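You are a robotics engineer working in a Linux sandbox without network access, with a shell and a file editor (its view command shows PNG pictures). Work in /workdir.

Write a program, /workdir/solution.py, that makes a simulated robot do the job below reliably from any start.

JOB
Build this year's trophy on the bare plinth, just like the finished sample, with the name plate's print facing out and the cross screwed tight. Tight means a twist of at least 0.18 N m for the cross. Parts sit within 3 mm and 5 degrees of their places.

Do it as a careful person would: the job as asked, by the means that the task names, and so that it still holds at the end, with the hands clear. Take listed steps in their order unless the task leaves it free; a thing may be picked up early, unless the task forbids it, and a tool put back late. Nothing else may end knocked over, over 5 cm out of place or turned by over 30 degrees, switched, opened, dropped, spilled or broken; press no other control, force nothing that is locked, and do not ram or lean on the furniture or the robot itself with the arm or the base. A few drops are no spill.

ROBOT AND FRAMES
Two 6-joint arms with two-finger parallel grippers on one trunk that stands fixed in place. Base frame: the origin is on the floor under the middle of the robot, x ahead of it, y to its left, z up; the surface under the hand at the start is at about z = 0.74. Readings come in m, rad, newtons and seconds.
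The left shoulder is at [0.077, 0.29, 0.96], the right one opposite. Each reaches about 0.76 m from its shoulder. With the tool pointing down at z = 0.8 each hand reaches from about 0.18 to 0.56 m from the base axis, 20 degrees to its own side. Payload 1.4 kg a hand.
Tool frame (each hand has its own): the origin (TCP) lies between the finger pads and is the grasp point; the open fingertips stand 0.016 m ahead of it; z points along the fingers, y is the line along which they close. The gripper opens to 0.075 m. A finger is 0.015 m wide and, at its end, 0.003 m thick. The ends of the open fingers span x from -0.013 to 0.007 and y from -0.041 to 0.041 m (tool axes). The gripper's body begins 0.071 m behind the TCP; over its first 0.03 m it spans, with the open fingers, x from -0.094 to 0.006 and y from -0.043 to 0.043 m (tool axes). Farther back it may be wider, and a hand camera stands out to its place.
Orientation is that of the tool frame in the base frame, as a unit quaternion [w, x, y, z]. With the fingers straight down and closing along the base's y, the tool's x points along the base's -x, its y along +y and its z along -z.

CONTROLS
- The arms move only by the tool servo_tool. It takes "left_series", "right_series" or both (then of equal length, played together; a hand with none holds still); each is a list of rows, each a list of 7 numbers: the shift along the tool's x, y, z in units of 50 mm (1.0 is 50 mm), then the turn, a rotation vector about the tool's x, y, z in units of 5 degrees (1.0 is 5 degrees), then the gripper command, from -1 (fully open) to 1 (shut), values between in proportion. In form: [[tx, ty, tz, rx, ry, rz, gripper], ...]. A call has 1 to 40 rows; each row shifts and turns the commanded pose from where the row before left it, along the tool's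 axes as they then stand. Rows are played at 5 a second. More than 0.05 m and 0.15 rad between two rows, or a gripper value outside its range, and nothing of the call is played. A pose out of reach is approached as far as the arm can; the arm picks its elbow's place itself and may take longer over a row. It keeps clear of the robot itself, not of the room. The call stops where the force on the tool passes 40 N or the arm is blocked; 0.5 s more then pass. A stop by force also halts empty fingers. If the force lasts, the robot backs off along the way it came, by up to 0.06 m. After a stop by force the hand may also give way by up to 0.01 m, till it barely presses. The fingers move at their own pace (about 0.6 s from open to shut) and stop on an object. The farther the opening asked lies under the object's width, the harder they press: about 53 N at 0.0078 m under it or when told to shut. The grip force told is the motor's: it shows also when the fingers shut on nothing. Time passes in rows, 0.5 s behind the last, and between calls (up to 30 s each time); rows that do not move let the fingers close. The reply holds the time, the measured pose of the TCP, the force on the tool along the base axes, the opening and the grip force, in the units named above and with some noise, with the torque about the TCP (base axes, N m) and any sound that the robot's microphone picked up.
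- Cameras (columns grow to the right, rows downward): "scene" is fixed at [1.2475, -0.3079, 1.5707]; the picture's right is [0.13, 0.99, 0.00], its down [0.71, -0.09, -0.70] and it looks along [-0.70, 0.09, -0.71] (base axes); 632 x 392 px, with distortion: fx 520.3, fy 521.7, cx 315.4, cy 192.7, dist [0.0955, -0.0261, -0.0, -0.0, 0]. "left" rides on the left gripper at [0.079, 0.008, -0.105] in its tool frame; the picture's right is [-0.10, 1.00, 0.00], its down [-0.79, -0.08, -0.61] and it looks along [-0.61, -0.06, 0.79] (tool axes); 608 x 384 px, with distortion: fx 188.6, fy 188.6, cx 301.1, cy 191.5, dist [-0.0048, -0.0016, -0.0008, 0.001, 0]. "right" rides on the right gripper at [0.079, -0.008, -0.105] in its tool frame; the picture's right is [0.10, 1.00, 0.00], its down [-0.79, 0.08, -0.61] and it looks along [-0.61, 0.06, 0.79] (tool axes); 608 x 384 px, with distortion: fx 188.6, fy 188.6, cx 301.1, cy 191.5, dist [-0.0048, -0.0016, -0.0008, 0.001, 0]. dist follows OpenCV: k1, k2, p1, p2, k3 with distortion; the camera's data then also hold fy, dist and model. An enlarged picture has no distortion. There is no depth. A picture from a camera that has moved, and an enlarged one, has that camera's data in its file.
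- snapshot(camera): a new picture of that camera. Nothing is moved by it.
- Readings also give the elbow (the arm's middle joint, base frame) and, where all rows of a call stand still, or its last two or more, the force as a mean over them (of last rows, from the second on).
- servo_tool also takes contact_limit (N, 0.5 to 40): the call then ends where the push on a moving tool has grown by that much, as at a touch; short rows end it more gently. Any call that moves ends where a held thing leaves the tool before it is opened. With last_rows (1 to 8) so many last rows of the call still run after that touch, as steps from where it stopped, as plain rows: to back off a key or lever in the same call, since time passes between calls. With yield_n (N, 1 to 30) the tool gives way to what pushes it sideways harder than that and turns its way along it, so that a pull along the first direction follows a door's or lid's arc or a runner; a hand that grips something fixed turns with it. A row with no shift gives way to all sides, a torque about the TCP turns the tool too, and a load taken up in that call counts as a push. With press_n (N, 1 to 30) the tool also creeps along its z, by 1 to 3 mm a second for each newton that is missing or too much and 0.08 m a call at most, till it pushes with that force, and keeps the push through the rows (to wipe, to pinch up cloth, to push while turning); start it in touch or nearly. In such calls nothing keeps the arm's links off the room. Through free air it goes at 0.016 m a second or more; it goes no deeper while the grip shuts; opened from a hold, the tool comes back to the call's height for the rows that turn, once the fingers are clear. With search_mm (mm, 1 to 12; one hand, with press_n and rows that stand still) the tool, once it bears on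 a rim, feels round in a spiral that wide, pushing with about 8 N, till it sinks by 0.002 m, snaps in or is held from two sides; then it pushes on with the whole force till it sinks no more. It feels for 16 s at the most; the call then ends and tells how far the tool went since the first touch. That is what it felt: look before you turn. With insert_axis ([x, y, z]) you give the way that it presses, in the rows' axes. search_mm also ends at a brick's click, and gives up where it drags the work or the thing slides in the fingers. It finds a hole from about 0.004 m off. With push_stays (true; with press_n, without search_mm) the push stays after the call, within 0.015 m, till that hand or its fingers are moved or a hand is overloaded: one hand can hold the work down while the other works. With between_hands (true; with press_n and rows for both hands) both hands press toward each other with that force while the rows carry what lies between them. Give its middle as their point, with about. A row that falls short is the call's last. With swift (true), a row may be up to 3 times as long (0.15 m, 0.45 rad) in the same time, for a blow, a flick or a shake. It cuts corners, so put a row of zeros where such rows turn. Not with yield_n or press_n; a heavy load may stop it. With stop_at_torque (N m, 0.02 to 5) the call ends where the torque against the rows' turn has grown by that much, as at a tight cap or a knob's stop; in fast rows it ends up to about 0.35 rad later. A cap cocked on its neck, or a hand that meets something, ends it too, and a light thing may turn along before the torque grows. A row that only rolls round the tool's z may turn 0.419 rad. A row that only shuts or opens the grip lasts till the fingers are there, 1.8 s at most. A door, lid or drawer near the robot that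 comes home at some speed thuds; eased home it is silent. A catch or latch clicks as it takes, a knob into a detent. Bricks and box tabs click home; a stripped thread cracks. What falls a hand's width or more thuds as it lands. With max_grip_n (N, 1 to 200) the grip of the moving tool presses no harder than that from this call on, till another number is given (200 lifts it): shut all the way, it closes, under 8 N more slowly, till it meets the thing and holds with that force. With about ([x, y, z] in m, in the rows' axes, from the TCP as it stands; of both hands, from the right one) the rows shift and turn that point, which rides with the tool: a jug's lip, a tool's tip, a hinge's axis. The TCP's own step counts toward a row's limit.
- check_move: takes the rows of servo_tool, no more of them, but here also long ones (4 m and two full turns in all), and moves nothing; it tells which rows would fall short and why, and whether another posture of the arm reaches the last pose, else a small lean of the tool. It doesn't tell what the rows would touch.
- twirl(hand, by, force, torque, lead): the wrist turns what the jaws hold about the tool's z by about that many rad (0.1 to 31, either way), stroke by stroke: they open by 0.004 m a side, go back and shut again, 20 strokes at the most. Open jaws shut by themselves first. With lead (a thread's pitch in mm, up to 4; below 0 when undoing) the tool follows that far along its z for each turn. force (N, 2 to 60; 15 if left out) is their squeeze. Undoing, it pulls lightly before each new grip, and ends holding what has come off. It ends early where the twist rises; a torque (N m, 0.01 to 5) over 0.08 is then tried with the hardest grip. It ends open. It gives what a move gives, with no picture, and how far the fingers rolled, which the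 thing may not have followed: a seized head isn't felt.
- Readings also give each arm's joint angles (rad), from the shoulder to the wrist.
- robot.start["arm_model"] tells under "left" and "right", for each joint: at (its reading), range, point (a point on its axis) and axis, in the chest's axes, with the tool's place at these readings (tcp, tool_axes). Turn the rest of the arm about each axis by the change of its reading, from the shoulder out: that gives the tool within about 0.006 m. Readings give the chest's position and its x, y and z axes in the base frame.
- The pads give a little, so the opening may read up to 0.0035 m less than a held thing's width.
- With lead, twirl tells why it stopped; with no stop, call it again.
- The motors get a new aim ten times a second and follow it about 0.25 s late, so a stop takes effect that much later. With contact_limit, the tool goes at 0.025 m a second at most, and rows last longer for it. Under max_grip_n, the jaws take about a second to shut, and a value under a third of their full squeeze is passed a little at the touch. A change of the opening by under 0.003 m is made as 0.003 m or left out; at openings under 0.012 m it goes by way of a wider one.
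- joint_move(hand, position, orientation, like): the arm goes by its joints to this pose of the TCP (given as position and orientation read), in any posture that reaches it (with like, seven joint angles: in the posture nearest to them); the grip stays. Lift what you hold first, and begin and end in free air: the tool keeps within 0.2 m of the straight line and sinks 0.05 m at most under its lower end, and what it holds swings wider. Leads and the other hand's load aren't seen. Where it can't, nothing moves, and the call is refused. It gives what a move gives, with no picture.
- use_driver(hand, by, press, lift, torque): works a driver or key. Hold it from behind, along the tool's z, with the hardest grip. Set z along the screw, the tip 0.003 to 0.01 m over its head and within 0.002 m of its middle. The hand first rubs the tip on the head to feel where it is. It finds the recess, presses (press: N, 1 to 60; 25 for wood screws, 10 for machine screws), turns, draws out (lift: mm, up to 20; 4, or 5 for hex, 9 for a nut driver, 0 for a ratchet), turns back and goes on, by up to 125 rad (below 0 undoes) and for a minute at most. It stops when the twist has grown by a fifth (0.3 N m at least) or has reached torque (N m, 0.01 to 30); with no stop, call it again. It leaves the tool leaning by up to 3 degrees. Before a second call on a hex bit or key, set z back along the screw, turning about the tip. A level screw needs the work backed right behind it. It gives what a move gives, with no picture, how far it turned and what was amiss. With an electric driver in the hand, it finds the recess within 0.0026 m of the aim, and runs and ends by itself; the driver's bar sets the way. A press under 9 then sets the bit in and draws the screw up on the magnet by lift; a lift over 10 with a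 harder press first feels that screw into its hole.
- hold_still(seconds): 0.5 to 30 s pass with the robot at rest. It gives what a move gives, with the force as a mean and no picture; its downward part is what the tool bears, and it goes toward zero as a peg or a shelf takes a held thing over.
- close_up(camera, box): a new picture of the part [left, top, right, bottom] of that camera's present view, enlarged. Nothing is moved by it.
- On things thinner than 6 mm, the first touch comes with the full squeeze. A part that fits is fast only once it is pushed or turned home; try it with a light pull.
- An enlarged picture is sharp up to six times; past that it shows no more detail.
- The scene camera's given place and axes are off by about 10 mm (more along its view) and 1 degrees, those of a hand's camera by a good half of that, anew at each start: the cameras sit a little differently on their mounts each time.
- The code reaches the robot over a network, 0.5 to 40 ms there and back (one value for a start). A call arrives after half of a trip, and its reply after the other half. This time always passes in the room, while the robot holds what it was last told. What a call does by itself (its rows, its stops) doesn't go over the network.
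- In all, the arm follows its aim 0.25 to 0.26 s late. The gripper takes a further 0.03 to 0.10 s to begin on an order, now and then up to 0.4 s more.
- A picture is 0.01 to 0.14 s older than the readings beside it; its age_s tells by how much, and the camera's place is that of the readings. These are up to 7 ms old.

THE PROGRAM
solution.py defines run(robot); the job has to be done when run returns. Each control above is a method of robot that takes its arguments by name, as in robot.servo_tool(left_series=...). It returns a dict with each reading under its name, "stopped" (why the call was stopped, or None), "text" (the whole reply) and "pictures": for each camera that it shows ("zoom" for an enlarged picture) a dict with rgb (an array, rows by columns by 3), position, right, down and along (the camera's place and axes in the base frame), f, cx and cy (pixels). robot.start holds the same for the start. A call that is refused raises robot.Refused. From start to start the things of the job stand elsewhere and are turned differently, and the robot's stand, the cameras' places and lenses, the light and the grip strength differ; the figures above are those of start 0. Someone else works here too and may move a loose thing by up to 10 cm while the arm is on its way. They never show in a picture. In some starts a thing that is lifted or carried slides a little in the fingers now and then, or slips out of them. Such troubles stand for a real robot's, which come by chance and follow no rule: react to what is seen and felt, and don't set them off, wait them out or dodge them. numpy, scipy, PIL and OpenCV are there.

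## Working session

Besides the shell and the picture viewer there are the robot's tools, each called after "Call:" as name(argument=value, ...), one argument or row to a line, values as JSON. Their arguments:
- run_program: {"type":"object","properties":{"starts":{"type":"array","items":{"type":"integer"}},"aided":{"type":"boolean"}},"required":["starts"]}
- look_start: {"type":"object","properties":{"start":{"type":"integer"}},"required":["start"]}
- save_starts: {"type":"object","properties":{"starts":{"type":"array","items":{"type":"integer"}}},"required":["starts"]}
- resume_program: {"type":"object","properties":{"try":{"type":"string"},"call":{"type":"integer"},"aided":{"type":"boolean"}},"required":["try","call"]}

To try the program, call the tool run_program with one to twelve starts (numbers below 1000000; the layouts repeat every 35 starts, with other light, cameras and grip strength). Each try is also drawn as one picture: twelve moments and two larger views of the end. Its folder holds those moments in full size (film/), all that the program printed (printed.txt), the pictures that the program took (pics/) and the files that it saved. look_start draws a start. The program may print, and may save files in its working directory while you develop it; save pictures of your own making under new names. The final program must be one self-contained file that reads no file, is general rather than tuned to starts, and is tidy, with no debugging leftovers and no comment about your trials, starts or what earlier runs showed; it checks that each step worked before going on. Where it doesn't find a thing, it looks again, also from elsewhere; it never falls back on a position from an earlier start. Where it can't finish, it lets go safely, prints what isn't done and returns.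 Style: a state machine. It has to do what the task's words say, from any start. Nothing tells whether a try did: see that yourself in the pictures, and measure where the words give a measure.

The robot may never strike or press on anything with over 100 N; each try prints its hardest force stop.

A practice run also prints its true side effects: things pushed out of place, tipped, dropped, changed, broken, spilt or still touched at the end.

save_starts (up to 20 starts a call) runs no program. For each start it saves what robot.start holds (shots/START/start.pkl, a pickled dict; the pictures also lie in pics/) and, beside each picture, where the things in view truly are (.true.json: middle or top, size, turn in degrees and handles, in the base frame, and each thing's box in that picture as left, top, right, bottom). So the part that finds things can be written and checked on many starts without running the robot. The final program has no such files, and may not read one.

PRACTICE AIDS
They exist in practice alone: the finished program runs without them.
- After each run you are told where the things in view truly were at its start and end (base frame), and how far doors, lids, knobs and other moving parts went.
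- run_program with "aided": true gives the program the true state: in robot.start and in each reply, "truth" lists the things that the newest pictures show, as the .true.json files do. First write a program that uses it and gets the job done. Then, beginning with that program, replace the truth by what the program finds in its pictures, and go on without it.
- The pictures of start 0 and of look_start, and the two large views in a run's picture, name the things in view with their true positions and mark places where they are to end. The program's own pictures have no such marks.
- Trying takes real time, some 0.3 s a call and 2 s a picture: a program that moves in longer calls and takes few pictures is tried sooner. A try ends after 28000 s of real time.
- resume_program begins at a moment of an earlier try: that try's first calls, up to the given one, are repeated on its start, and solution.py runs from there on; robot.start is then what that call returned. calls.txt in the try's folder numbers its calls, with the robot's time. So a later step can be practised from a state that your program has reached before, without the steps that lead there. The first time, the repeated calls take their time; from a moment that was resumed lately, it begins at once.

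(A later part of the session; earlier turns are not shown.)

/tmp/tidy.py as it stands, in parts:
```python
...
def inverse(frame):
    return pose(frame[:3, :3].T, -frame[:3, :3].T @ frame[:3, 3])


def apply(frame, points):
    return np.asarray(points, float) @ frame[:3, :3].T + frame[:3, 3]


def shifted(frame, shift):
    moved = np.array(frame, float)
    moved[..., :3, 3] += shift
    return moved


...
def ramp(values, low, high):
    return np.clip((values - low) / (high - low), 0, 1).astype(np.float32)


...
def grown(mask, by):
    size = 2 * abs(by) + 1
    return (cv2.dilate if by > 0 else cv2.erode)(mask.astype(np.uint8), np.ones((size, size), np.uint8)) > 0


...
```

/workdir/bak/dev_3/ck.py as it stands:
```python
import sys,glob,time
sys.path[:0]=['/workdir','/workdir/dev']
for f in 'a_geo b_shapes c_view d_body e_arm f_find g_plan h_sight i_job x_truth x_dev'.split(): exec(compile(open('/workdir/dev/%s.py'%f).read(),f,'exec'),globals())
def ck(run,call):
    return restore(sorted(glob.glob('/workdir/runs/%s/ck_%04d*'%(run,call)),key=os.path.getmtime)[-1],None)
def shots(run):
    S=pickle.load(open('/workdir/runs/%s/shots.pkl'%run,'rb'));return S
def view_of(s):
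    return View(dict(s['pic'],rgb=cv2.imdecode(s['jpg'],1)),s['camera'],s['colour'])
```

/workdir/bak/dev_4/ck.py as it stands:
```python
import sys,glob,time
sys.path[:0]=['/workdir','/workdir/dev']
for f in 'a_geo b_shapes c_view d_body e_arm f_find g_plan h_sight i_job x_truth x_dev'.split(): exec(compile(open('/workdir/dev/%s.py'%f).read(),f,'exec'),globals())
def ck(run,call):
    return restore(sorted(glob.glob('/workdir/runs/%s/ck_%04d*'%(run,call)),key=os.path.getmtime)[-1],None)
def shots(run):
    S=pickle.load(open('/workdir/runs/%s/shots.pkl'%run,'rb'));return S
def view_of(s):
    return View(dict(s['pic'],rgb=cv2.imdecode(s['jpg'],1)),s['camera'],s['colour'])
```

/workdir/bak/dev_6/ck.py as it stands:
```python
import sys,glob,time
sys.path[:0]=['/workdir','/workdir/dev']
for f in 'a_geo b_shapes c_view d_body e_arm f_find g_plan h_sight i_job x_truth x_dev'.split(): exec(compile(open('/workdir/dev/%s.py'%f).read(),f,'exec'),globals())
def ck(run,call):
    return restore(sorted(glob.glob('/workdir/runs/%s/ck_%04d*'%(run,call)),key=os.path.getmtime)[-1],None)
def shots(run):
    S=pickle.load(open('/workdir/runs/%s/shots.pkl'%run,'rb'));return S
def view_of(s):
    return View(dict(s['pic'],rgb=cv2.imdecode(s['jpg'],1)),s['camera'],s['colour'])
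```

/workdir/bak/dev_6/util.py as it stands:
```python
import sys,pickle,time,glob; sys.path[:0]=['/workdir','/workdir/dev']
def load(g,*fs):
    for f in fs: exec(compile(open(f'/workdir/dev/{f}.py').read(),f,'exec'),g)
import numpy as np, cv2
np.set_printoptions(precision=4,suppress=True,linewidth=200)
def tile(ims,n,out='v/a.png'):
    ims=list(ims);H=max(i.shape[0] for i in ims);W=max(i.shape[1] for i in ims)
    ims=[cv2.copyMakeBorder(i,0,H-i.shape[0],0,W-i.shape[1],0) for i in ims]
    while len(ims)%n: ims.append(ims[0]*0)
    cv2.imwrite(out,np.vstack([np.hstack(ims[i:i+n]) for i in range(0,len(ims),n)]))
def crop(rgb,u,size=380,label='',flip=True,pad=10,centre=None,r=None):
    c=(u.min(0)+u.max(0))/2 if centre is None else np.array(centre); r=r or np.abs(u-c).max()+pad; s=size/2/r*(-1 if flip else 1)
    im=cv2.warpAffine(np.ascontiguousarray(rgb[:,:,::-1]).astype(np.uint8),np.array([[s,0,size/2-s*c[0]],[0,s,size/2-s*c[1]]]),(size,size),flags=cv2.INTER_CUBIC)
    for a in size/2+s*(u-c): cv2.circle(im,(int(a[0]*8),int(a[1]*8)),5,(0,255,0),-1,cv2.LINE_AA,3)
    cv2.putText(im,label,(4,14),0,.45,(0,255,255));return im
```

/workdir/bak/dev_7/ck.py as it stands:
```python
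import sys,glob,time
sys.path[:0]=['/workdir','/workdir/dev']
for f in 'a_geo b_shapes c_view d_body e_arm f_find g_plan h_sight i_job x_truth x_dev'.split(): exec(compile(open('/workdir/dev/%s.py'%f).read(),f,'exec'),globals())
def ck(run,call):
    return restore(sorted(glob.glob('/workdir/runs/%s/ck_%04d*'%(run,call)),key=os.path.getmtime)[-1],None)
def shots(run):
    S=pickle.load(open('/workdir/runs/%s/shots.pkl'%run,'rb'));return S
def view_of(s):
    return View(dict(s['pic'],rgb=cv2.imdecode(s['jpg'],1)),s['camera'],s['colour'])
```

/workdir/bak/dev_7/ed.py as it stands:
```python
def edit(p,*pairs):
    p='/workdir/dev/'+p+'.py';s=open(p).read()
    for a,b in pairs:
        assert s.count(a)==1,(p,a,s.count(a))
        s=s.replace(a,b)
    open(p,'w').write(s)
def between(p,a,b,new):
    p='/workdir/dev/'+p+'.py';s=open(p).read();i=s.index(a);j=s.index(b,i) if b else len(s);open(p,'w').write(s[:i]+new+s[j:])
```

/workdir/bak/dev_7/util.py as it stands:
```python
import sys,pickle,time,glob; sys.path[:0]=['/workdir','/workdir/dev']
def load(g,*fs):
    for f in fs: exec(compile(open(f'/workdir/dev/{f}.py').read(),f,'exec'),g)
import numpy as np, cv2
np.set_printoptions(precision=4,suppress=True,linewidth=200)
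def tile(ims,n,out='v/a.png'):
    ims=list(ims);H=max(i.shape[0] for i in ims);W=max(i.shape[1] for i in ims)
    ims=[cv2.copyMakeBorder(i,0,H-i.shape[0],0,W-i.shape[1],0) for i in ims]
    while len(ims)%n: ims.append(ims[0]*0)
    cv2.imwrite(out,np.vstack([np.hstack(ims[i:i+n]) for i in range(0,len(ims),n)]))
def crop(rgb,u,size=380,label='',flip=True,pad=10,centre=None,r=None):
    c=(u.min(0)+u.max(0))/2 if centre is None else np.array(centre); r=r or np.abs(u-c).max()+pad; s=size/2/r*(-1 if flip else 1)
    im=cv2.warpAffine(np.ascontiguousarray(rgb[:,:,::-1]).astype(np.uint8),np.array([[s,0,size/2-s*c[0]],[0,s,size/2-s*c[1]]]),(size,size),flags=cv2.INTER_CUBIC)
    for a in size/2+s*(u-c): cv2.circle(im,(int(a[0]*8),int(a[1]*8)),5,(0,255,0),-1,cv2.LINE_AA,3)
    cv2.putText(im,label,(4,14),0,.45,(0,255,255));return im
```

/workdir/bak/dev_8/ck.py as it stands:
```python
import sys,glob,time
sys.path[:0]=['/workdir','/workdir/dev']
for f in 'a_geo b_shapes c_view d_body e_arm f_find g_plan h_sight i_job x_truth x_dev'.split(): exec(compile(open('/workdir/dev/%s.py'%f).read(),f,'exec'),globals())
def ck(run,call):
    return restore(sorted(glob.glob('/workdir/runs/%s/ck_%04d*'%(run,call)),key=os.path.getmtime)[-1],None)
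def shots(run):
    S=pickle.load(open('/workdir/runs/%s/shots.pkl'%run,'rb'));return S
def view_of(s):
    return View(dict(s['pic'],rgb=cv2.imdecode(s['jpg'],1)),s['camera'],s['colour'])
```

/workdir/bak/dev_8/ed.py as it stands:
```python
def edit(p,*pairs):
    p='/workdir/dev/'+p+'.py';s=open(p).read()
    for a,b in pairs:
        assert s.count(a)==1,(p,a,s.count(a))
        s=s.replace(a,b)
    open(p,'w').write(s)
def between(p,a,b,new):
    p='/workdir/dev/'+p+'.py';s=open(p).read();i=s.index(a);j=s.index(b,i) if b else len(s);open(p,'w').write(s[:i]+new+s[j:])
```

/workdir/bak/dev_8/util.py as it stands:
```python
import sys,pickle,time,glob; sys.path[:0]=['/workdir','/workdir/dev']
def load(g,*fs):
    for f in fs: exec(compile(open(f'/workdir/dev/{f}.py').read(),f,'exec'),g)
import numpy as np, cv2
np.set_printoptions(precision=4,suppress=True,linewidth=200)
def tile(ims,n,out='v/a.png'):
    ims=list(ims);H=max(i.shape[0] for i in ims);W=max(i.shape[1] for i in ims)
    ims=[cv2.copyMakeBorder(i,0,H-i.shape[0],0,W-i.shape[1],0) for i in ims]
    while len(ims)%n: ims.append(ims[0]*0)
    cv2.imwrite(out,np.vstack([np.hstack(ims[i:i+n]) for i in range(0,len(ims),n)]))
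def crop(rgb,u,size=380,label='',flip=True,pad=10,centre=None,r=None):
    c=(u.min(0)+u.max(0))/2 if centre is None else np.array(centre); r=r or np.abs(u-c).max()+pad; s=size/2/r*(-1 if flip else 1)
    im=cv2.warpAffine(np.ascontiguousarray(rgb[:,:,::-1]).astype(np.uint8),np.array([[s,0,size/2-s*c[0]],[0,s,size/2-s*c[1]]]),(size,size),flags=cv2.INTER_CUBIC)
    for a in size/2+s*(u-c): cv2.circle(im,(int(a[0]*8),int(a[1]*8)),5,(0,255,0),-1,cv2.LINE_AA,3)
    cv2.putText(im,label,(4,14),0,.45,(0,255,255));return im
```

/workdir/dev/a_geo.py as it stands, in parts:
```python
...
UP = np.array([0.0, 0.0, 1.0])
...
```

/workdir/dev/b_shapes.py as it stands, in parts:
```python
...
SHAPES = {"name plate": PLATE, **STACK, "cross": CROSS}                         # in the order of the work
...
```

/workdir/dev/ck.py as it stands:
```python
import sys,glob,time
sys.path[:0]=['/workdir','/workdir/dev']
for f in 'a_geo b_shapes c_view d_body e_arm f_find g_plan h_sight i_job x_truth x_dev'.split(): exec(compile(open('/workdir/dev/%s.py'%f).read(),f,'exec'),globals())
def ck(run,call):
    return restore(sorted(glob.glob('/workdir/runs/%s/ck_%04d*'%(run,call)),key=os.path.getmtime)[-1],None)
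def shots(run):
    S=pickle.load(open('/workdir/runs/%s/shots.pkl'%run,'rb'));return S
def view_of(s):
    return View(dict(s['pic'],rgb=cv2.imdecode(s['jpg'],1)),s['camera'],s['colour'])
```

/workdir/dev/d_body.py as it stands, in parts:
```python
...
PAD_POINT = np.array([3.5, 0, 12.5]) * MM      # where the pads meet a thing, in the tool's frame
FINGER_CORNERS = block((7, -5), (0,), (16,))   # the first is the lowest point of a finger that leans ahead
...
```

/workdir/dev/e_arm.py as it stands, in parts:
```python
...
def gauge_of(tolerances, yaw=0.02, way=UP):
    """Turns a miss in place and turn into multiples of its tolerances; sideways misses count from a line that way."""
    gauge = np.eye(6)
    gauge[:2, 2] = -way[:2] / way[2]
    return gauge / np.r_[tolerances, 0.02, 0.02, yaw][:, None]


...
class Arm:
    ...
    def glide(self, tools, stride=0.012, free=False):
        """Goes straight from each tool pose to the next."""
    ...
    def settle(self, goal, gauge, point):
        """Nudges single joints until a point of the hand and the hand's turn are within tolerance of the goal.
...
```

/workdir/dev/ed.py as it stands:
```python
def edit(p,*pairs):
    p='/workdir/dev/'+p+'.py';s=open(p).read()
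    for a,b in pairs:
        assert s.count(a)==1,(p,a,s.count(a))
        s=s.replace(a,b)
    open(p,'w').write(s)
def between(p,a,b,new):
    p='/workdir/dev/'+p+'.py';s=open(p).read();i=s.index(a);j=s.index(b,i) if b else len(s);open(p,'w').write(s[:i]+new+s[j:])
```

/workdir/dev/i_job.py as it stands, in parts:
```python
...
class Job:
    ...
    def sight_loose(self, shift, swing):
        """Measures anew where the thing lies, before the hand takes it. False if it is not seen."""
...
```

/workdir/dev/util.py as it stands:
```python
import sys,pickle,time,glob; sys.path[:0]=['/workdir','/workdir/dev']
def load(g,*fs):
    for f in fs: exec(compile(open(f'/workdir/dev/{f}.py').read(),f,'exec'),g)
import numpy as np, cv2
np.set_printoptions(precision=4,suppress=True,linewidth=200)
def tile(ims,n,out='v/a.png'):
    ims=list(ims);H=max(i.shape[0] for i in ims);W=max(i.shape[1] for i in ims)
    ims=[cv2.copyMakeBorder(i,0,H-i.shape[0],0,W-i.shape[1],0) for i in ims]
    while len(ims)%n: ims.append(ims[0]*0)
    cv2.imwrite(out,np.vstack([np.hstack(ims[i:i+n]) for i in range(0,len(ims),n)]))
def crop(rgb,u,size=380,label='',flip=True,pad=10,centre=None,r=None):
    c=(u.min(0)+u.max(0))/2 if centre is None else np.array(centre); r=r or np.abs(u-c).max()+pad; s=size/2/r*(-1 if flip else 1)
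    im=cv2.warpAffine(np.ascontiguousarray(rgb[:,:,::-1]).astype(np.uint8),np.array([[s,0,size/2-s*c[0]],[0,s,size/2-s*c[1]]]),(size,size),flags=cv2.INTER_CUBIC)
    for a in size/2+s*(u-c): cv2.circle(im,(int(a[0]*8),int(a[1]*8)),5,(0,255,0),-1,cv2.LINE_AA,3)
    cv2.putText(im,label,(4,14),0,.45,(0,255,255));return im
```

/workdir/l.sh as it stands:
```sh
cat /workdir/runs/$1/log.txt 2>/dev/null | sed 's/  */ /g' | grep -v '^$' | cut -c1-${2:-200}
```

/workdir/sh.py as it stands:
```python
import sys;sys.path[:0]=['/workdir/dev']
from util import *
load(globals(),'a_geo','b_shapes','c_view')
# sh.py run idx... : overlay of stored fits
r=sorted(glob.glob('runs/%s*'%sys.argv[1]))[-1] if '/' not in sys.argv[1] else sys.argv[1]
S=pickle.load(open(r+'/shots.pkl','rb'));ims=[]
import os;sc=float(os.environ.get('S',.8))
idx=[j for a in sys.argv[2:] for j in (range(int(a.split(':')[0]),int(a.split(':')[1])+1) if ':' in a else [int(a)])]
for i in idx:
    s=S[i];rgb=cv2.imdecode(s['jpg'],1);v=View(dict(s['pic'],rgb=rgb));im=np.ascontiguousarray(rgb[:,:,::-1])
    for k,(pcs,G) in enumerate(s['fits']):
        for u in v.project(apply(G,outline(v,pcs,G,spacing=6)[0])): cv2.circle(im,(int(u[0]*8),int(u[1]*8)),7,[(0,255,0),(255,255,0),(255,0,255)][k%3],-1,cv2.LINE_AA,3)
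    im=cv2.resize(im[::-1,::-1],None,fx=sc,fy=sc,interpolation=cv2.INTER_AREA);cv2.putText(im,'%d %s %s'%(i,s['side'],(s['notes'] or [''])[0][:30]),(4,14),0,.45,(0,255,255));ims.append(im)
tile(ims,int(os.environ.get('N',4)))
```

```bash
cd /workdir; sh l.sh 055_start221 200 | grep -v "survey\|clutter\|settle" | head -150
```

```text
168[-1] == READ_PLATE name plate
174[0] measure name plate 0.96 0.99 [ 2.7 2.7 2.4 12.3 -67.8 -8.9]
174[0] print 1517.15 -1.00 0.00 0.00 1.0
174[0] == PICK name plate
174[0] == SWEEP name plate
174[0] sweep right 33.00 94.33 [ -0. -70. 0.] [-18.62 30.34 3.34]
178[1] measure name plate 0.99 0.98 [-0.1 -0.8 -1.2 -9.7 59.1 0.1]
178[1] print 1377.66 1.00 0.00 0.00 1.0
 truth [([0.523, 0.013, 0.741], 171.0, 90)]
 truth [([0.534, -0.028, 0.741], -152.0, 90)]
188[3] fallen name plate 1.88 [1.88, 1.88, 1.78, 1.42, 1.88, 1.31, 1.31, 1.24, 1.31, 0.81, 1.29, 1.17] [ 0.55 -0.05 0.74] [-1. -0.01 -0.05]
188[3] == CHOOSE name plate
188[3] == READ_PLATE name plate
193[4] measure name plate 0.99 1.00 [ 5.4 -3.4 2.4 -9.4 10.7 -8.7]
193[4] print 1583.39 -1.00 0.00 0.00 1.0
193[4] == PICK name plate
193[4] pick name plate right 21.00 27.37 44.37 0.05 up [ 1. -0. 0.] at [ 0.54 -0.01 0.73] pad [ 4.52 -0. 17. ]
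198[6] measure name plate 0.99 0.98 [ 5.9 2.8 2.1 7.8 -12. -33. ]
198[6] print 1726.38 1.00 0.00 0.00 1.0
201[7] measure name plate 0.83 0.92 [ -0.3 -0.4 0.6 -2. -2. -23.4]
201[7] print 2448.62 1.00 0.00 0.01 0.9769297
207[7] closed 33.10 34.05
209[7] == ROUTE name plate
210[8] measure name plate 0.93 0.99 [-1. 0.2 -0.2 2.1 -3.1 12.7]
210[8] print 3518.21 1.00 0.00 0.00 1.0
210[8] == SET_DOWN name plate
210[8] relay [ 0.44 -0.45 0.74] 20.03 -110.15
213[9] measure name plate 0.93 0.98 [ 0.2 0.2 0.1 -3.2 4.6 -1. ]
213[9] print 3462.29 1.00 0.00 0.00 1.0
 truth [([0.413, -0.436, 0.741], 71.0, 90)]
223[11] fallen name plate 1.93 [1.93, 1.93, 1.93, 1.93, 1.93, 1.93, 1.54, 1.5, 1.46, 0.65, 0.69, 0.62] [ 0.43 -0.44 0.74] [-1. -0.02 -0. ]
223[11] == CHOOSE name plate
223[11] == READ_PLATE name plate
228[12] measure name plate 1.00 0.99 [ 1.1 -1.6 -0.6 -6.1 -79.6 -4.9]
228[12] print 2754.08 -1.00 0.00 0.00 1.0
228[12] == PICK name plate
228[12] pick name plate right 48.00 -19.51 21.23 0.07 up [1. 0. 0.] at [ 0.43 -0.44 0.74] pad [ 4.94 0. 24. ]
233[14] measure name plate 0.96 0.82 [ 3.6 -0.5 -0.1 -7.5 -25.6 0.9]
233[14] print 1206.83 1.00 0.00 0.00 1.0
236[15] measure name plate 0.91 0.34 [ 1.8 0. -2.9 2.1 -11.2 1.8]
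236[15] print 742.88 1.00 0.00 0.00 0.7919528
243[15] closed 69.00 70.04
245[15] == ROUTE name plate
246[16] measure name plate 1.00 0.37 [-0.2 0.1 0.3 2.3 -8.2 2.2]
246[16] print 991.65 1.00 0.00 0.00 0.6954323
246[16] == SET_DOWN name plate
246[16] relay [ 0.46 -0.36 0.74] -42.74 -99.99
247[16] TROUBLE the right arm was stopped (stopped in row 6 (right hand): the held thing left the tool; the commanded pose is now the measured one)
247[16] == RECOVER name plate
 truth [([0.409, -0.4, 0.741], 59.0, 90)]
255[16] == CHOOSE name plate
263[18] fallen name plate 1.93 [1.93, 1.93, 1.77, 1.92, 1.93, 1.92, 1.93, 1.2, 1.76, 1.77] [ 0.4 -0.39 0.74] [-1. 0.02 -0.07]
263[18] == READ_PLATE name plate
268[19] measure name plate 0.94 0.98 [ 3.1 0.7 -1.7 19.1 -18.8 18.7]
268[19] print 1926.47 -1.00 0.00 0.00 1.0
268[19] == PICK name plate
268[19] pick name plate right 45.00 -32.39 22.58 0.07 up [ 1. 0. -0.] at [ 0.43 -0.41 0.74] pad [ 4.95 0. 30. ]
273[21] measure name plate 0.94 0.96 [ 4.4 -1.1 -4.6 -12. 73.4 5.6]
273[21] print 986.29 1.00 0.00 0.00 1.0
276[22] measure name plate 0.98 0.29 [ 0.6 0.5 1.5 9.2 -2.9 -0.1]
276[22] print 948.73 1.00 0.00 0.00 0.8713625
280[22] closed 69.00 70.02
282[22] == ROUTE name plate
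283[23] measure name plate 0.99 0.35 [ 0. 0.1 0.4 -2.3 -6.9 1.7]
283[23] print 1233.64 1.00 0.00 0.00 0.6549404
283[23] == SET_DOWN name plate
283[23] relay [ 0.46 -0.36 0.74] -46.21 -99.99
286[24] measure name plate 1.00 0.30 [-0.2 0.1 -0.6 6.2 -0.2 -2. ]
286[24] print 1229.74 1.00 0.00 0.00 1.0
 truth [([0.454, -0.358, 0.757], -9.0, 180)]
300[30] identify [('small ring', 0.08), ('large ring', 0.03)]
300[30] == CHOOSE name plate
309[35] identify [('small ring', 0.1)]
316[38] identify [('round foot', 0.3)]
324[42] identify [('medium ring', 0.11), ('small ring', 0.1)]
330[44] identify [('round foot', 0.15)]
336[46] fallen name plate 1.52 [1.51, 1.48, 1.48, 1.43, 1.46, 1.52, 1.39, 1.37, 1.29, 1.2, 0.75] [ 0.47 -0.36 0.74] [-0. -0.03 1. ]
336[46] == READ_PLATE name plate
341[47] measure name plate 0.98 0.91 [ 2.6 9.7 0.8 -2.2 -59.9 -16.6]
341[47] print 2786.35 -1.00 0.00 0.00 1.0
344[48] measure name plate 0.99 0.95 [ 5.4 -0. -1.1 8.5 -60.5 19.8]
344[48] print 1861.18 -1.00 0.00 0.29 1.0
344[48] == PICK name plate
344[48] == SWEEP name plate
344[48] sweep right 3.00 -88.94 [70. 0. 0.] [-42.78 0. -13.64]
348[49] measure name plate 0.98 0.95 [ -1.6 -1.8 1.1 -12.1 -70. 18.1]
348[49] print 1544.92 -1.00 0.24 0.00 1.0
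 truth [([0.454, -0.358, 0.757], -9.0, 180)]
 truth [([0.458, -0.336, 0.741], -10.0, 90)]
357[51] fallen name plate 1.88 [1.87, 1.87, 1.87, 1.87, 1.87, 1.63, 1.61, 1.88, 1.62, 1.61] [ 0.47 -0.32 0.74] [-1. -0.02 -0.03]
357[51] == CHOOSE name plate
357[51] == READ_PLATE name plate
362[52] measure name plate 0.98 0.98 [ 3.2 0.9 0.3 -26.4 -43.5 -32.5]
362[52] print 2052.99 -1.00 0.00 0.00 1.0
362[52] == PICK name plate
362[52] pick name plate right 51.00 80.76 23.86 0.07 up [1. 0. 0.] at [ 0.47 -0.32 0.74] pad [ 4.92 0. 30. ]
367[54] measure name plate 0.98 0.87 [ 3.3 0.8 -0.8 -25.9 -2.3 -5. ]
367[54] print 1023.96 1.00 0.00 0.00 1.0
370[55] measure name plate 1.00 0.38 [ 0.6 -0.8 -0.6 -7.3 2.5 -2.6]
370[55] print 497.38 1.00 0.00 0.00 0.0
377[55] closed 69.00 70.04
379[55] == ROUTE name plate
380[56] measure name plate 0.98 0.42 [-0.5 0.2 0.3 4.3 -0.6 -0.1]
380[56] print 678.20 1.00 0.00 0.00 0.0
380[56] == SET_DOWN name plate
380[56] relay [ 0.26 -0.48 0.74] -39.12 -0.32
383[57] measure name plate 1.00 0.44 [-0.1 -0. -0. -0.5 -0.2 -0.4]
383[57] print 681.30 1.00 0.00 0.00 0.2926758
 truth [([0.251, -0.48, 0.757], -89.0, 0)]
397[63] identify [('small ring', 0.06)]
397[63] == CHOOSE name plate
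403[65] fallen name plate 1.83 [1.83, 1.83, 1.69, 1.75, 1.51, 1.29, 1.49, 1.67, 1.12, 0.96, 0.74, 1.53] [ 0.26 -0.48 0.74] [ 0.01 -0.03 1. ]
403[65] == READ_PLATE name plate
408[66] measure name plate 0.99 0.97 [ 0.2 -0.4 0.6 2. -2.6 -13.2]
408[66] print 1889.88 1.00 0.30 0.00 1.0
408[66] == PICK name plate
408[66] pick name plate right 36.00 0.21 1.75 0.07 up [-0. -0. 1.] at [ 0.26 -0.48 0.74] pad [-0. -0. 22.89]
413[68] measure name plate 1.00 0.97 [ 0.6 -0.7 1.1 -1.3 -0.1 3.3]
413[68] print 2148.51 -1.00 0.29 0.00 1.0
416[69] measure name plate 0.39 0.25 [-0.4 -0.2 1. -0.8 -0. 7.6]
418[69] closed 0.00 70.05
418[69] TROUBLE the fingers did not close on the name plate
418[69] == RECOVER name plate
 truth [([0.265, -0.48, 0.741], -89.0, 90)]
425[69] == CHOOSE name plate
435[73] identify [('cone', 0.25), ('collar', 0.2)]
440[76] identify [('holder', 0.31), ('large ring', 0.14)]
451[79] fallen name plate 1.51 [1.45, 1.45, 1.5, 1.5, 1.47, 1.09, 1.48, 1.06, 1.48, 1.51, 1.44, 1.0] [ 0.64 -0.19 0.74] [-0.71 -0.05 0.7 ]
451[79] == READ_PLATE name plate
456[80] measure name plate 0.35 0.03 [ -0.8 1.3 -2.4 3.8 -7. -13.9]
456[80] TROUBLE the print of the name plate could not be read
456[80] == RECOVER name plate
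 truth [([0.265, -0.48, 0.741], -89.0, 90)]
463[80] == CHOOSE name plate
487[88] identify [('holder', 0.24), ('large ring', 0.16)]
493[90] identify [('round foot', 0.17)]
500[93] identify [('holder', 0.28), ('medium ring', 0.18)]
506[95] identify [('round foot', 0.2)]
523[102] identify [('round foot', 0.2)]
529[104] fallen name plate 1.47 [1.14, 1.13, 1.09, 0.87, 0.73, 0.96, 0.63, 0.82, 0.72, 1.47, 0.52, 0.75] [ 0.29 -0.48 0.74] [-1. -0.02 0. ]
530[105] identify [('holder', 0.45), ('medium ring', 0.25)]
543[108] TROUBLE the name plate was not found
543[108] == RECOVER name plate
```

```bash
cd /workdir && S=.5 N=4 python3 sh.py runs/055_start221 67:72 78:81 103:105 26:29 46:47; sh l.sh 055_start221 200 | grep "survey" | tail -22
```

```text
324[42] survey right [ 0.2 -0.29 1.09] 101.60 11 [[0.4713737421951948, -0.3686292533775107]]
330[44] survey left [0.37 0.35 1.14] 73.40 11 [[0.669737000132299, 0.27454186237997635]]
336[46] survey right [ 0.36 -0.21 1.11] 52.55 12 
403[65] survey right [ 0.12 -0.36 1.12] 962.00 12 
435[73] survey right [ 0.19 -0.24 1.08] 1014.00 11 [[0.26711815978626663, -0.4758270625654435]]
440[76] survey right [ 0.19 -0.36 1.09] 170.55 11 [[0.26566952020143975, -0.4750757808091135]]
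445[77] survey left [0.22 0.18 1.13] 105.05 11 
451[79] survey right [ 0.35 -0.24 1.14] 66.75 12 
471[82] survey right [ 0.31 -0.21 1.13] 1038.00 11 
474[83] survey right [ 0.36 -0.14 1.12] 260.25 11 
479[84] survey left [0.22 0.31 1.12] 93.35 11 
487[88] survey right [ 0.2 -0.23 1.09] 85.95 11 [[0.2686923104239251, -0.47637327244722577]]
493[90] survey left [0.42 0.23 1.1 ] 56.15 11 [[0.6676785127429363, 0.27269233966979517]]
500[93] survey right [ 0.19 -0.38 1.08] 53.77 11 [[0.2672346095724122, -0.4803600903342125]]
506[95] survey left [0.33 0.25 1.13] 45.52 11 [[0.6720760913052872, 0.2853329930593676]]
511[96] survey right [ 0.4 -0.33 1.08] 39.91 11 
516[99] survey right [ 0.29 -0.06 1.1 ] 21.96 11 
523[102] survey left [0.39 0.37 1.1 ] 18.85 11 [[0.6694261635945841, 0.2779568256357225]]
530[105] survey right [ 0.23 -0.3 1.11] 16.12 11 [[0.2690035845555304, -0.47363329802584037]]
535[106] survey left [0.19 0.3 1.12] 15.31 11 
538[107] survey left [0.25 0.06 1.07] 12.30 11 
543[108] survey right [ 0.39 -0.15 1.1 ] 10.39 11 
```

View /workdir/v/a.png

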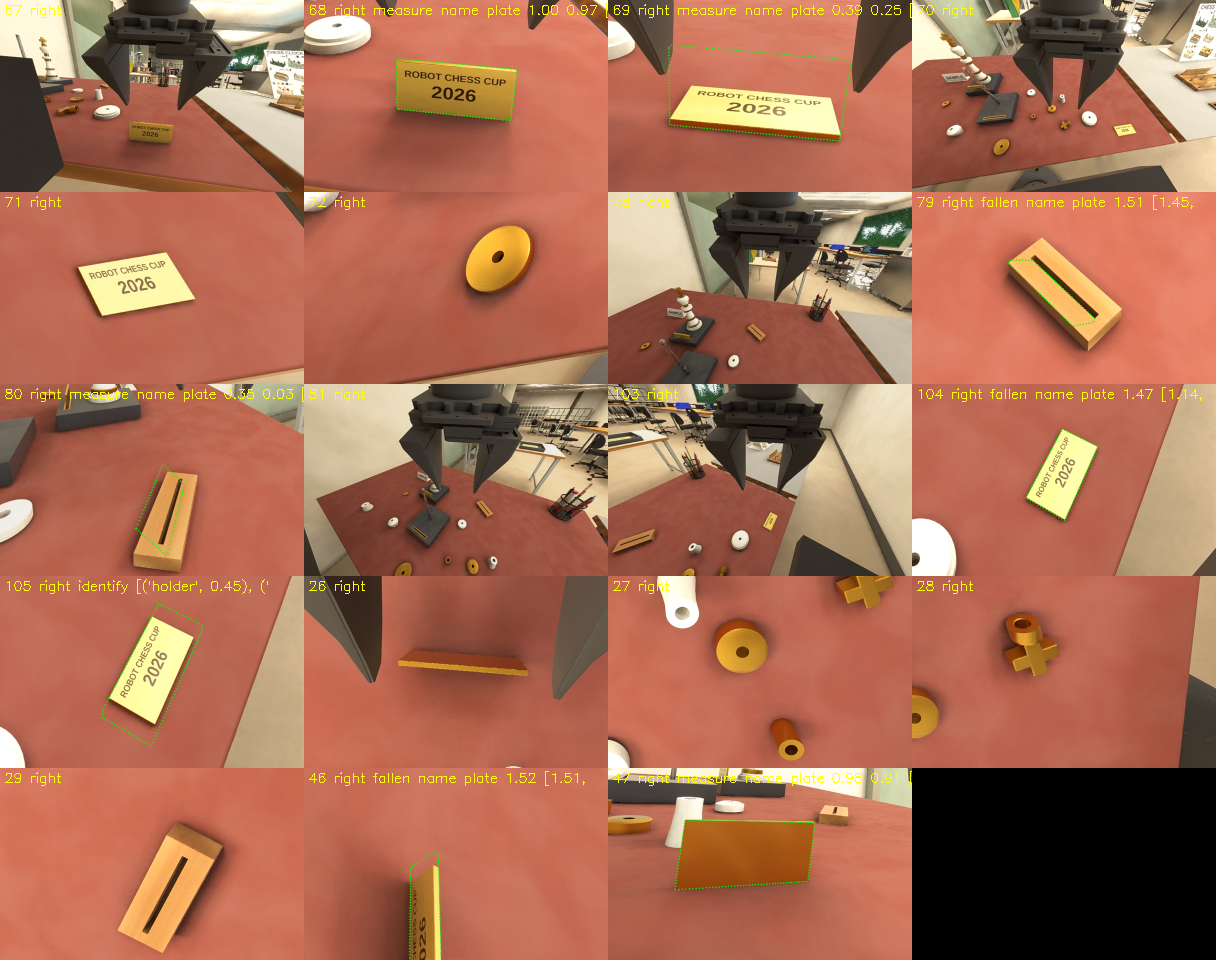

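```bash
cd /workdir && cat dev/c_view.py; cat > dev/t77.py <<'EOF'
from ck import *
S=shots('055_start221')
out=[]
for i in (69,70,71,79,103,104):
    v=view_of(S[i]);h,w=v.height,v.width
    row=[np.uint8(v.rgb.clip(0,255))]+[np.repeat(np.uint8(v.maps[k]*255)[...,None],3,2) for k in ('gold','yellow','white','brass')]
    out.append(cv2.resize(np.hstack(row),None,fx=.4,fy=.4,interpolation=cv2.INTER_AREA))
    print(i,v.rgb[h//2-30,w//2+20],v.rgb[h//2+20,w//2-30],v.table_colour)
cv2.imwrite('/workdir/v/a.png',np.vstack(out)[...,::-1])
EOF
OMP_NUM_THREADS=1 python3 dev/t77.py
```

```text
# ---------------------------------------------------------------- pictures

class View:
    """An enlarged (distortion-free) picture, its lens and its material maps."""

    def __init__(self, picture, camera=None, table_colour=None):
        self.camera = camera
        self.rgb = picture["rgb"].astype(np.float32)
        self.height, self.width = self.rgb.shape[:2]
        self.focal = picture["f"]
        self.centre = np.array([picture["cx"], picture["cy"]])
        logs = np.log(cv2.GaussianBlur(self.rgb, (0, 0), 0.9) + 6.0)
        green, blue, light = logs[..., 1] - logs[..., 0], logs[..., 2] - logs[..., 1], logs[..., 1]
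        reddish = (green < -0.42) & (blue > -0.5) & (logs[..., 0] > 3.7)
        if reddish.mean() > 0.15 or table_colour is None:
            table_colour = [float(np.median(m[reddish])) for m in (green, blue, light)] if reddish.any() \
                else [-0.68, -0.12, 4.2]
        self.table_colour = table_colour
        green, blue, light = (m - c for m, c in zip((green, blue, light), table_colour))
        brass, yellow = ramp(-blue, 0.25, 0.55), ramp(-blue, 0.14, 0.26)
        grey = ramp(green, 0.17, 0.37) * (1 - brass)
        gold = yellow * ramp(1.5 * green - blue, 0.7, 0.86)         # brass in any light, but never wood
        bright = ramp(light, 0.15, 0.45)
        self.maps = {"yellow": yellow, "brass": brass, "gold": gold,
                     "grey": grey, "white": grey * ramp(light, 0.0, 0.3),
                     "dark": np.maximum(grey * (1 - bright), ramp(-light, 0.45, 0.8)),
                     "table": (1 - yellow) * (1 - grey)}

    @cached_property
    def over_table(self):
        """The convex outline of the table's top, which parts things at its edge from the floor beyond."""
        mask = np.zeros((self.height, self.width), np.uint8)
        top = cv2.findNonZero(np.uint8(grown(grown(self.maps["table"] > 0.8, -3), 2)))
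        return (mask if top is None else cv2.fillConvexPoly(mask, cv2.convexHull(top), 1)) > 0

    def project(self, points):
        return points[..., :2] / np.maximum(points[..., 2:], 0.005) * self.focal + self.centre

    def ray(self, pixel):
        return np.r_[(np.asarray(pixel) - self.centre) / self.focal, 1.0]

    def on_plane(self, pixel, height):
        """Where the ray through a pixel meets a level plane; far away if it does not."""
        ray = self.camera[:3, :3] @ self.ray(pixel)
        return self.camera[:3, 3] + ray * (height - self.camera[2, 3]) / min(ray[2], -0.02)

    def contains(self, pixels, margin=0.0):
        return np.all((pixels > margin) & (pixels < [self.width - 1 - margin, self.height - 1 - margin]), axis=-1)

    def across(self, image, pixels, normals, offsets):
        """Samples of an image along the normals through the pixels."""
        at = (pixels[:, None] + offsets[None, :, None] * normals[:, None]).astype(np.float32)
        return cv2.remap(image, at[..., 0], at[..., 1], cv2.INTER_LINEAR, borderMode=cv2.BORDER_REPLICATE)

    def material_edges(self, pixels, normals, material, reach):
        """Offsets at which a material ends along each normal, and how clearly it does."""
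        band = int(np.clip(reach // 2, 2, 6))
        offsets = np.arange(-reach - band, reach + band) + 0.5
        sums = np.cumsum(np.pad(self.across(self.maps[material], pixels, normals, offsets), ((0, 0), (1, 0))), 1)
        step = (2 * sums[:, band:-band] - sums[:, :-2 * band] - sums[:, 2 * band:]) / band
        places = np.arange(-reach, reach + 1)
        best = np.argmax(step * (1 - 0.3 * np.abs(places) / reach), 1)
        return places[best].astype(float), step[np.arange(len(best)), best]

    def colour_edges(self, pixels, normals, reach):
        """Sub-pixel offsets of the strongest colour step along each normal, and its clarity."""
        offsets = np.arange(-reach - 2, reach + 2.01, 0.5)
        colours = self.across(self.rgb, pixels, normals, offsets)
        smooth = (colours[:, :-2] + colours[:, 1:-1] + colours[:, 2:]) / 3
        step = np.linalg.norm(smooth[:, 4:] - smooth[:, :-4], axis=2)
        places = offsets[3:-3]
        best = 1 + np.argmax((step * (1 - 0.4 * np.abs(places) / reach))[:, 1:-1], 1)
        before, peak, after = (step[np.arange(len(best)), best + k] for k in (-1, 0, 1))
        fraction = np.clip((before - after) / np.minimum(2 * (before - 2 * peak + after), -1e-3), -1, 1)
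        return places[best] + 0.5 * fraction, np.clip((peak - 4) / 16, 0, 1)


def ramp(values, low, high):
    return np.clip((values - low) / (high - low), 0, 1).astype(np.float32)


def hull_of(view, points):
    """Indices and pixels of the convex outline of camera-frame points, with its outward normals."""
    pixels = view.project(points)
    order = cv2.convexHull(pixels.astype(np.float32), returnPoints=False, clockwise=False).ravel()
    sides = np.roll(pixels[order], -1, 0) - pixels[order]
    lengths = np.maximum(np.linalg.norm(sides, axis=1), 1e-9)
    return order, pixels[order], np.c_[sides[:, 1], -sides[:, 0]] / lengths[:, None], lengths


def within(hull, pixels, margin=0.0):
    _, corners, normals, _ = hull
    return np.all(pixels @ normals.T - np.sum(corners * normals, 1) < margin, axis=1)


def outline(view, pieces, frame, covers=(), spacing=3.0):
    """Points on the visible silhouette of a union of convex pieces (in their own frame) and their normals.

    frame takes the pieces into the camera's frame; covers are pieces that hide them, already in that frame.
    """
    hulls = [hull_of(view, apply(frame, piece)) for piece in pieces]
    points, normals, owners = [], [], []
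    for index, (piece, (order, _, outward, lengths)) in enumerate(zip(pieces, hulls)):
        ends = np.cumsum(lengths)
        at = np.arange(0.5, ends[-1], max(spacing, ends[-1] / 600))
        side = np.searchsorted(ends, at)
        share = (1 - (ends[side] - at) / lengths[side])[:, None]
        points.append(piece[order[side]] * (1 - share) + piece[np.roll(order, -1)[side]] * share)
        normals.append(outward[side])
        owners.append(np.full(len(at), index))
    points, normals, owners = np.vstack(points), np.vstack(normals), np.concatenate(owners)
    pixels = view.project(apply(frame, points))
    keep = view.contains(pixels, 3)
    for index, hull in enumerate(hulls):
        keep &= (owners == index) | ~within(hull, pixels + 0.3 * normals)
    for cover in covers:
        keep &= ~within(hull_of(view, cover), pixels, 2 + view.focal * 0.004)
    return points[keep], normals[keep]


def blobs(mask, least):
    """The mask of each connected patch that has at least so many pixels."""
    count, labels, stats, _ = cv2.connectedComponentsWithStats(mask.astype(np.uint8))
    return [labels == index for index in range(1, count) if stats[index, cv2.CC_STAT_AREA] >= least]


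def grown(mask, by):
    size = 2 * abs(by) + 1
    return (cv2.dilate if by > 0 else cv2.erode)(mask.astype(np.uint8), np.ones((size, size), np.uint8)) > 0


def filled(mask):
    """A mask without its holes."""
    mask = np.uint8(mask)
    return cv2.drawContours(mask, cv2.findContours(mask, cv2.RETR_EXTERNAL, cv2.CHAIN_APPROX_SIMPLE)[0], -1, 1, cv2.FILLED) > 0


def centroid(mask):
    moments = cv2.moments(mask.astype(np.uint8))
    return np.array([moments["m10"], moments["m01"]]) / max(moments["m00"], 1)


def silhouette(view, pieces, frame):
    mask = np.zeros((view.height, view.width), np.uint8)
    for piece in pieces:
        corners = np.clip(hull_of(view, apply(frame, piece))[1], -4000, 4000)
        cv2.fillConvexPoly(mask, np.round(corners * 8).astype(np.int32), 1, shift=3)
    return mask > 0


def sighted(view, features, frame, angle):
    """Swings a guessed pose about the camera, by at most an angle, to where its outline best meets its material.

    Returns how well it meets there, and that pose.
    """
    reach = int(np.clip(angle * view.focal, 4, 400))
    step = max(1, reach // 40)
    shifts = np.arange(-(reach // step), reach // step + 1)
    total = np.zeros((len(shifts), len(shifts)))
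    for pieces, material in features:
        small = cv2.resize(view.maps[material], None, fx=1 / step, fy=1 / step, interpolation=cv2.INTER_AREA)
        margin = len(shifts) // 2
        mask = np.zeros(np.array(small.shape) + 2 * margin, np.uint8)
        for piece in pieces:
            corners = np.clip(hull_of(view, apply(frame, piece))[1] / step + margin, -4000, 4000)
            cv2.fillConvexPoly(mask, np.round(corners * 8).astype(np.int32), 1, shift=3)
        ring = np.ones((7, 7), np.uint8)
        inner, outer = mask - cv2.erode(mask, ring), cv2.dilate(mask, ring) - mask
        template = (inner / max(inner.sum(), 1) - outer / max(outer.sum(), 1)).astype(np.float32)
        total += cv2.matchTemplate(np.pad(small - 0.5, 2 * margin), template, cv2.TM_CCORR)
    total *= 1 - 0.25 * np.hypot(*np.meshgrid(shifts, shifts)) * step / reach
    row, column = np.unravel_index(np.argmax(total), total.shape)
    middle = np.clip(view.project(apply(frame, np.vstack(features[0][0]).mean(0))), 0, [view.width, view.height])
    before, after = unit(view.ray(middle)), unit(view.ray(middle + step * shifts[[column, row]]))
    return total.max() / len(features), pose(turn(np.cross(before, after))) @ frame


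class Fit:
    """A shape's pose in the camera's frame, fitted to the edges in one or more views from one place.

    features: (view, convex pieces, material or None, covers) for each outline that is to be matched.
    spread: how far the guess may be off, along and about the shape's own axes.
    """

    def __init__(self, features, guess, spread, reaches=(24, 12, 6, -3, -2)):
        self.frame, self.support, self.error = guess, 0.0, np.inf
        self.covariance = np.diag(np.square(spread))
        change = np.zeros(6)
        for reach in reaches:
            matches = [self.match(*feature, reach) for feature in features]
            if sum(np.count_nonzero(match[-1] > 0.3) for match in matches) < 12:
                self.support = 0.0
                return
            for _ in range(4):
                slopes, misses, weights = (np.concatenate(part) for part in
                                           zip(*(self.linearise(*match) for match in matches)))
                scale = max(0.6, abs(reach) / 4)
                trust = weights / (1 + (misses / scale) ** 2) ** 2 / (2.5 * scale) ** 2
                information = (slopes.T * trust) @ slopes + np.diag(1 / np.square(spread))
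                change += np.linalg.solve(information, (slopes.T * trust) @ misses - change / np.square(spread))
                self.frame = guess @ pose(turn(change[3:]), change[:3])
        self.covariance = np.linalg.inv(information)
        close = (np.abs(misses) < 1.2) & (weights > 0.3)
        self.support = float(close.mean())
        self.error = float(np.sqrt(np.mean(misses[close] ** 2))) if close.any() else np.inf

    def match(self, view, pieces, material, covers, reach):
        """Positive reaches look for the end of the material, negative ones for the exact colour step."""
        points, normals = outline(view, pieces, self.frame, covers)
        pixels = view.project(apply(self.frame, points))
        if not len(points):
            offsets = weights = np.zeros(0)
        elif reach > 0 and material:
            offsets, weights = view.material_edges(pixels, normals, material, reach)
            weights = np.where(weights > 0.3, weights, 0.0)
        else:
            offsets, weights = view.colour_edges(pixels, normals, abs(reach))
        return view, points, normals, pixels + offsets[:, None] * normals, weights

    def linearise(self, view, points, normals, targets, weights):
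        seen = apply(self.frame, points)
        depth = np.maximum(seen[:, 2:], 0.005)
        along = view.focal / depth * np.c_[normals, -np.sum(normals * seen[:, :2], 1) / depth[:, 0]]
        along = along @ self.frame[:3, :3]
        return np.c_[along, np.cross(points, along)], np.sum((targets - view.project(seen)) * normals, 1), weights

69 [255. 252. 171.] [210. 119.  96.] [-0.5545544624328613, -0.20963764190673828, 4.7660064697265625]
70 [225. 165.  64.] [191. 108.  87.] [-0.5953609943389893, -0.22442150115966797, 4.518571853637695]
71 [254. 250. 171.] [253. 250. 171.] [-0.5679879188537598, -0.21352767944335938, 4.709267616271973]
79 [254. 194. 107.] [254. 205. 119.] [-0.5763988494873047, -0.22289037704467773, 4.860674858093262]
103 [150.  78.  62.] [196. 186. 166.] [-0.595123291015625, -0.21474218368530273, 4.432574272155762]
104 [254. 254. 162.] [255. 254. 173.] [-0.5724830627441406, -0.2093801498413086, 4.69088077545166]
```

View /workdir/v/a.png

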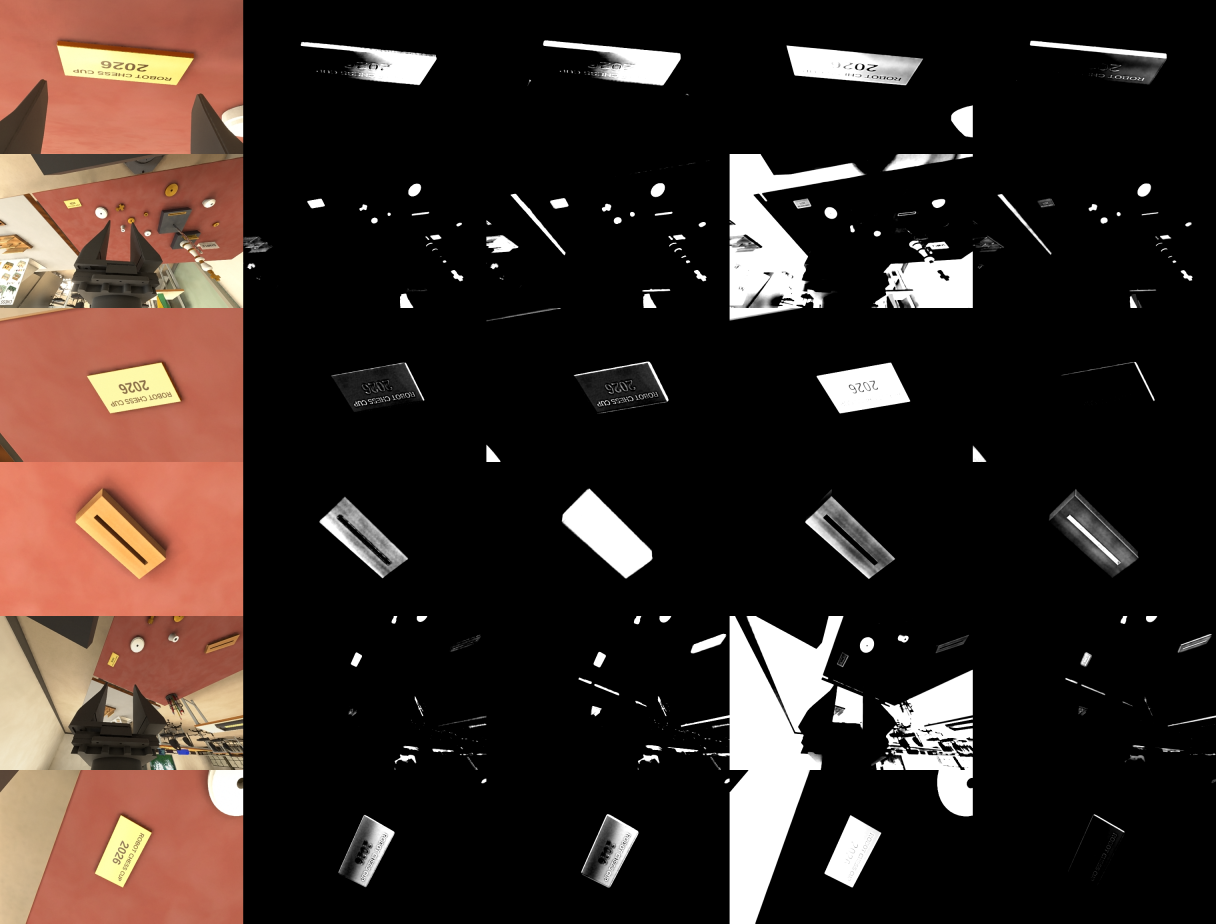

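```bash
cd /workdir && cat > dev/t77.py <<'EOF'
from ck import *
for run in sorted(glob.glob('runs/052_start*'))+sorted(glob.glob('runs/050_start*'))+['runs/055_start221']:
    S=shots(run[5:]);H=np.zeros(16,int)
    for s in S[::3]:
        if s['pic']['f']<400: continue
        v=view_of(s);logs=np.log(cv2.GaussianBlur(v.rgb,(0,0),.9)+6);blue=logs[...,2]-logs[...,1]-v.table_colour[1]
        m=grown((v.rgb[...,1]>240)&v.over_table,-2)
        H+=np.histogram(blue[m].clip(-.499,.299),np.arange(-.5,.31,.05))[0]
    print(run[5:],'%.2f'%v.table_colour[1],H//100)
EOF
OMP_NUM_THREADS=1 python3 dev/t77.py
```

```text
052_start212 -0.17 [0 0 0 0 0 0 0 0 0 0 0 2 0 0 0 0]
052_start215 -0.16 [ 0  0  0  0  0  0  0  0  0  0  3 70  0  0  0  0]
052_start216 -0.11 [ 0  0  0  0  0  0  0  0  0  0  2 92  0  0  0  0]
052_start218 -0.12 [ 0  0  0  0  0  0  0  0  0  0  0 39  0  0  0  0]
052_start219 -0.11 [  0   0   0   0   0   0   0   0   0   0  51 184  86   0   0   0]
052_start220 -0.14 [  0   0   0   0   0   0   0   0   0   0   2 146  98   0   0   0]
052_start221 -0.21 [  0   0   0   0   0   0   0   0   0   0   0  57 127  62   2   0]
052_start225 -0.23 [0 0 0 0 0 0 0 0 0 0 0 0 0 0 0 0]
052_start241 -0.16 [  0   0   0   0   0   0   0   0   0   6   0  39 110  78   0   0]
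052_start242 -0.20 [ 0  0  0  0  0  0  0  0  0  0  0 34  1  0  0  0]
052_start243 -0.22 [0 0 0 0 0 0 0 0 0 0 0 0 0 0 0 0]
052_start244 -0.24 [ 0  0  0  0  0  0  0  0  0  0  0 40 20  3  0  0]
050_start100 -0.18 [0 0 0 0 0 0 0 0 0 0 0 7 1 0 0 0]
050_start102 -0.17 [  0   0   0   0   2   0   0   0   0   0   4  92 254  38   0   0]
050_start70 -0.18 [  0   0   0   0   0   0   0   0   0   0  64 231  64  29   0   0]
050_start71 -0.16 [  0   0   0   0   0   0   0   0   0   0   8 276 352   0   0   0]
050_start73 -0.19 [  0   0   0   0   0   0   0   0   0   0   0  97 197  44   0   0]
050_start74 -0.20 [ 0  0  0  0  0  0  0  0  0  0  0 61 27 12  0  0]
050_start77 -0.17 [ 0  0  0  0  0  0  0  0  0  0  0 53 16 12  0  0]
050_start79 -0.22 [  0   0   0   0   0   0   0   0   0   0   6 137  96  62   0   0]
050_start82 -0.11 [  0   0   0   0   0   0   0   0   0   0  13 201  74   0   0   0]
050_start84 -0.17 [  0   0   0   0   0   0   0   0   0   0   4 145 180 188   7   0]
050_start97 -0.22 [ 0  0  0  0  0  0  0  0  0  0  0  0  4 17  0  0]
050_start99 -0.19 [ 0  0  0  0  0  0  0  0  0  0  0 45 10  1  0  0]
055_start221 -0.21 [  0   0  64 151  71  57 114 108  55  31   0  80 171 200 308   0]
```

```bash
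cd /workdir && cat > dev/t75.py <<'EOF'
from ed import edit,between
edit('c_view',('''        brass, yellow = ramp(-blue''','''        glare = ramp(np.exp(logs), 246, 256)                        # where a colour is clipped, it seems paler than it is
        blue = blue - 0.15 * glare[..., 1]
        brass, yellow = ramp(-blue'''),
('''        gold = yellow * ramp(1.5 * green - blue, 0.7, 0.86)         # brass in any light, but never wood''',
'''        gold = yellow * ramp(1.5 * green - blue - 0.12 * glare[..., 0], 0.7, 0.86)      # brass in any light, but never wood'''))
edit('i_job',('''        if (self.picks[name] in (7, 10) if grasps else self.picks[name] > 1) and''','''        if (self.fumbles in (5, 8) if grasps else self.fumbles > 1) and'''),
('''        self.picks[name] += 1
''','''        self.picks[name] += 1
        self.fumbles += 1
'''),
('''        self.tight = False
        self.faults''','''        self.fumbles = 0            # picks since the fingers last closed on something
        self.tight = False
        self.faults'''),
('''        self.hold, arm.weight = shifted(hold''','''        self.fumbles = 0
        self.hold, arm.weight = shifted(hold'''),
('''        arm.glide([shifted(tool, lift * UP) for lift in (0.034, 0.004)])
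        self.sight_loose(0.003, 0.03)
''','''        points = apply(bench.loose[name], SHAPES[name].points)
        snug = name in bench.fallen and opening - np.ptp(points @ tool[:3, 1]) < 0.012
        hover = max(0.004, snug * (points[:, 2].max() + 0.003 - apply(tool, FINGER_CORNERS)[:, 2].min()))
        arm.glide([shifted(tool, lift * UP) for lift in (max(0.034, hover), hover)])
        self.sight_loose(0.003, 0.03)
        if hover > 0.004:
            tool = bench.loose[name] @ inverse(hold)
            arm.settle(shifted(tool, hover * UP), gauge_of((0.0008, 0.0008, 0.002)), PAD_POINT)
            arm.glide([tool], 0.004)
'''))
edit('x_dev',("J.__dict__.setdefault('misses',Counter())","J.__dict__.setdefault('misses',Counter());J.__dict__.setdefault('fumbles',0)"))
EOF
cd dev && python3 t75.py && cd .. && cat > dev/t77.py <<'EOF'
from ck import *
S=shots('055_start221')
out=[]
for i in (69,70,71,79,103,104):
    v=view_of(S[i]);h,w=v.height,v.width
    row=[np.uint8(v.rgb.clip(0,255))]+[np.repeat(np.uint8(v.maps[k]*255)[...,None],3,2) for k in ('gold','yellow','white','brass')]
    out.append(cv2.resize(np.hstack(row),None,fx=.3,fy=.3,interpolation=cv2.INTER_AREA))
cv2.imwrite('/workdir/v/a.png',np.vstack(out)[...,::-1])
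EOF
OMP_NUM_THREADS=1 python3 dev/t77.py; S=.5 N=4 python3 - <<'EOF'
EOF
```

```text
(no output)
```

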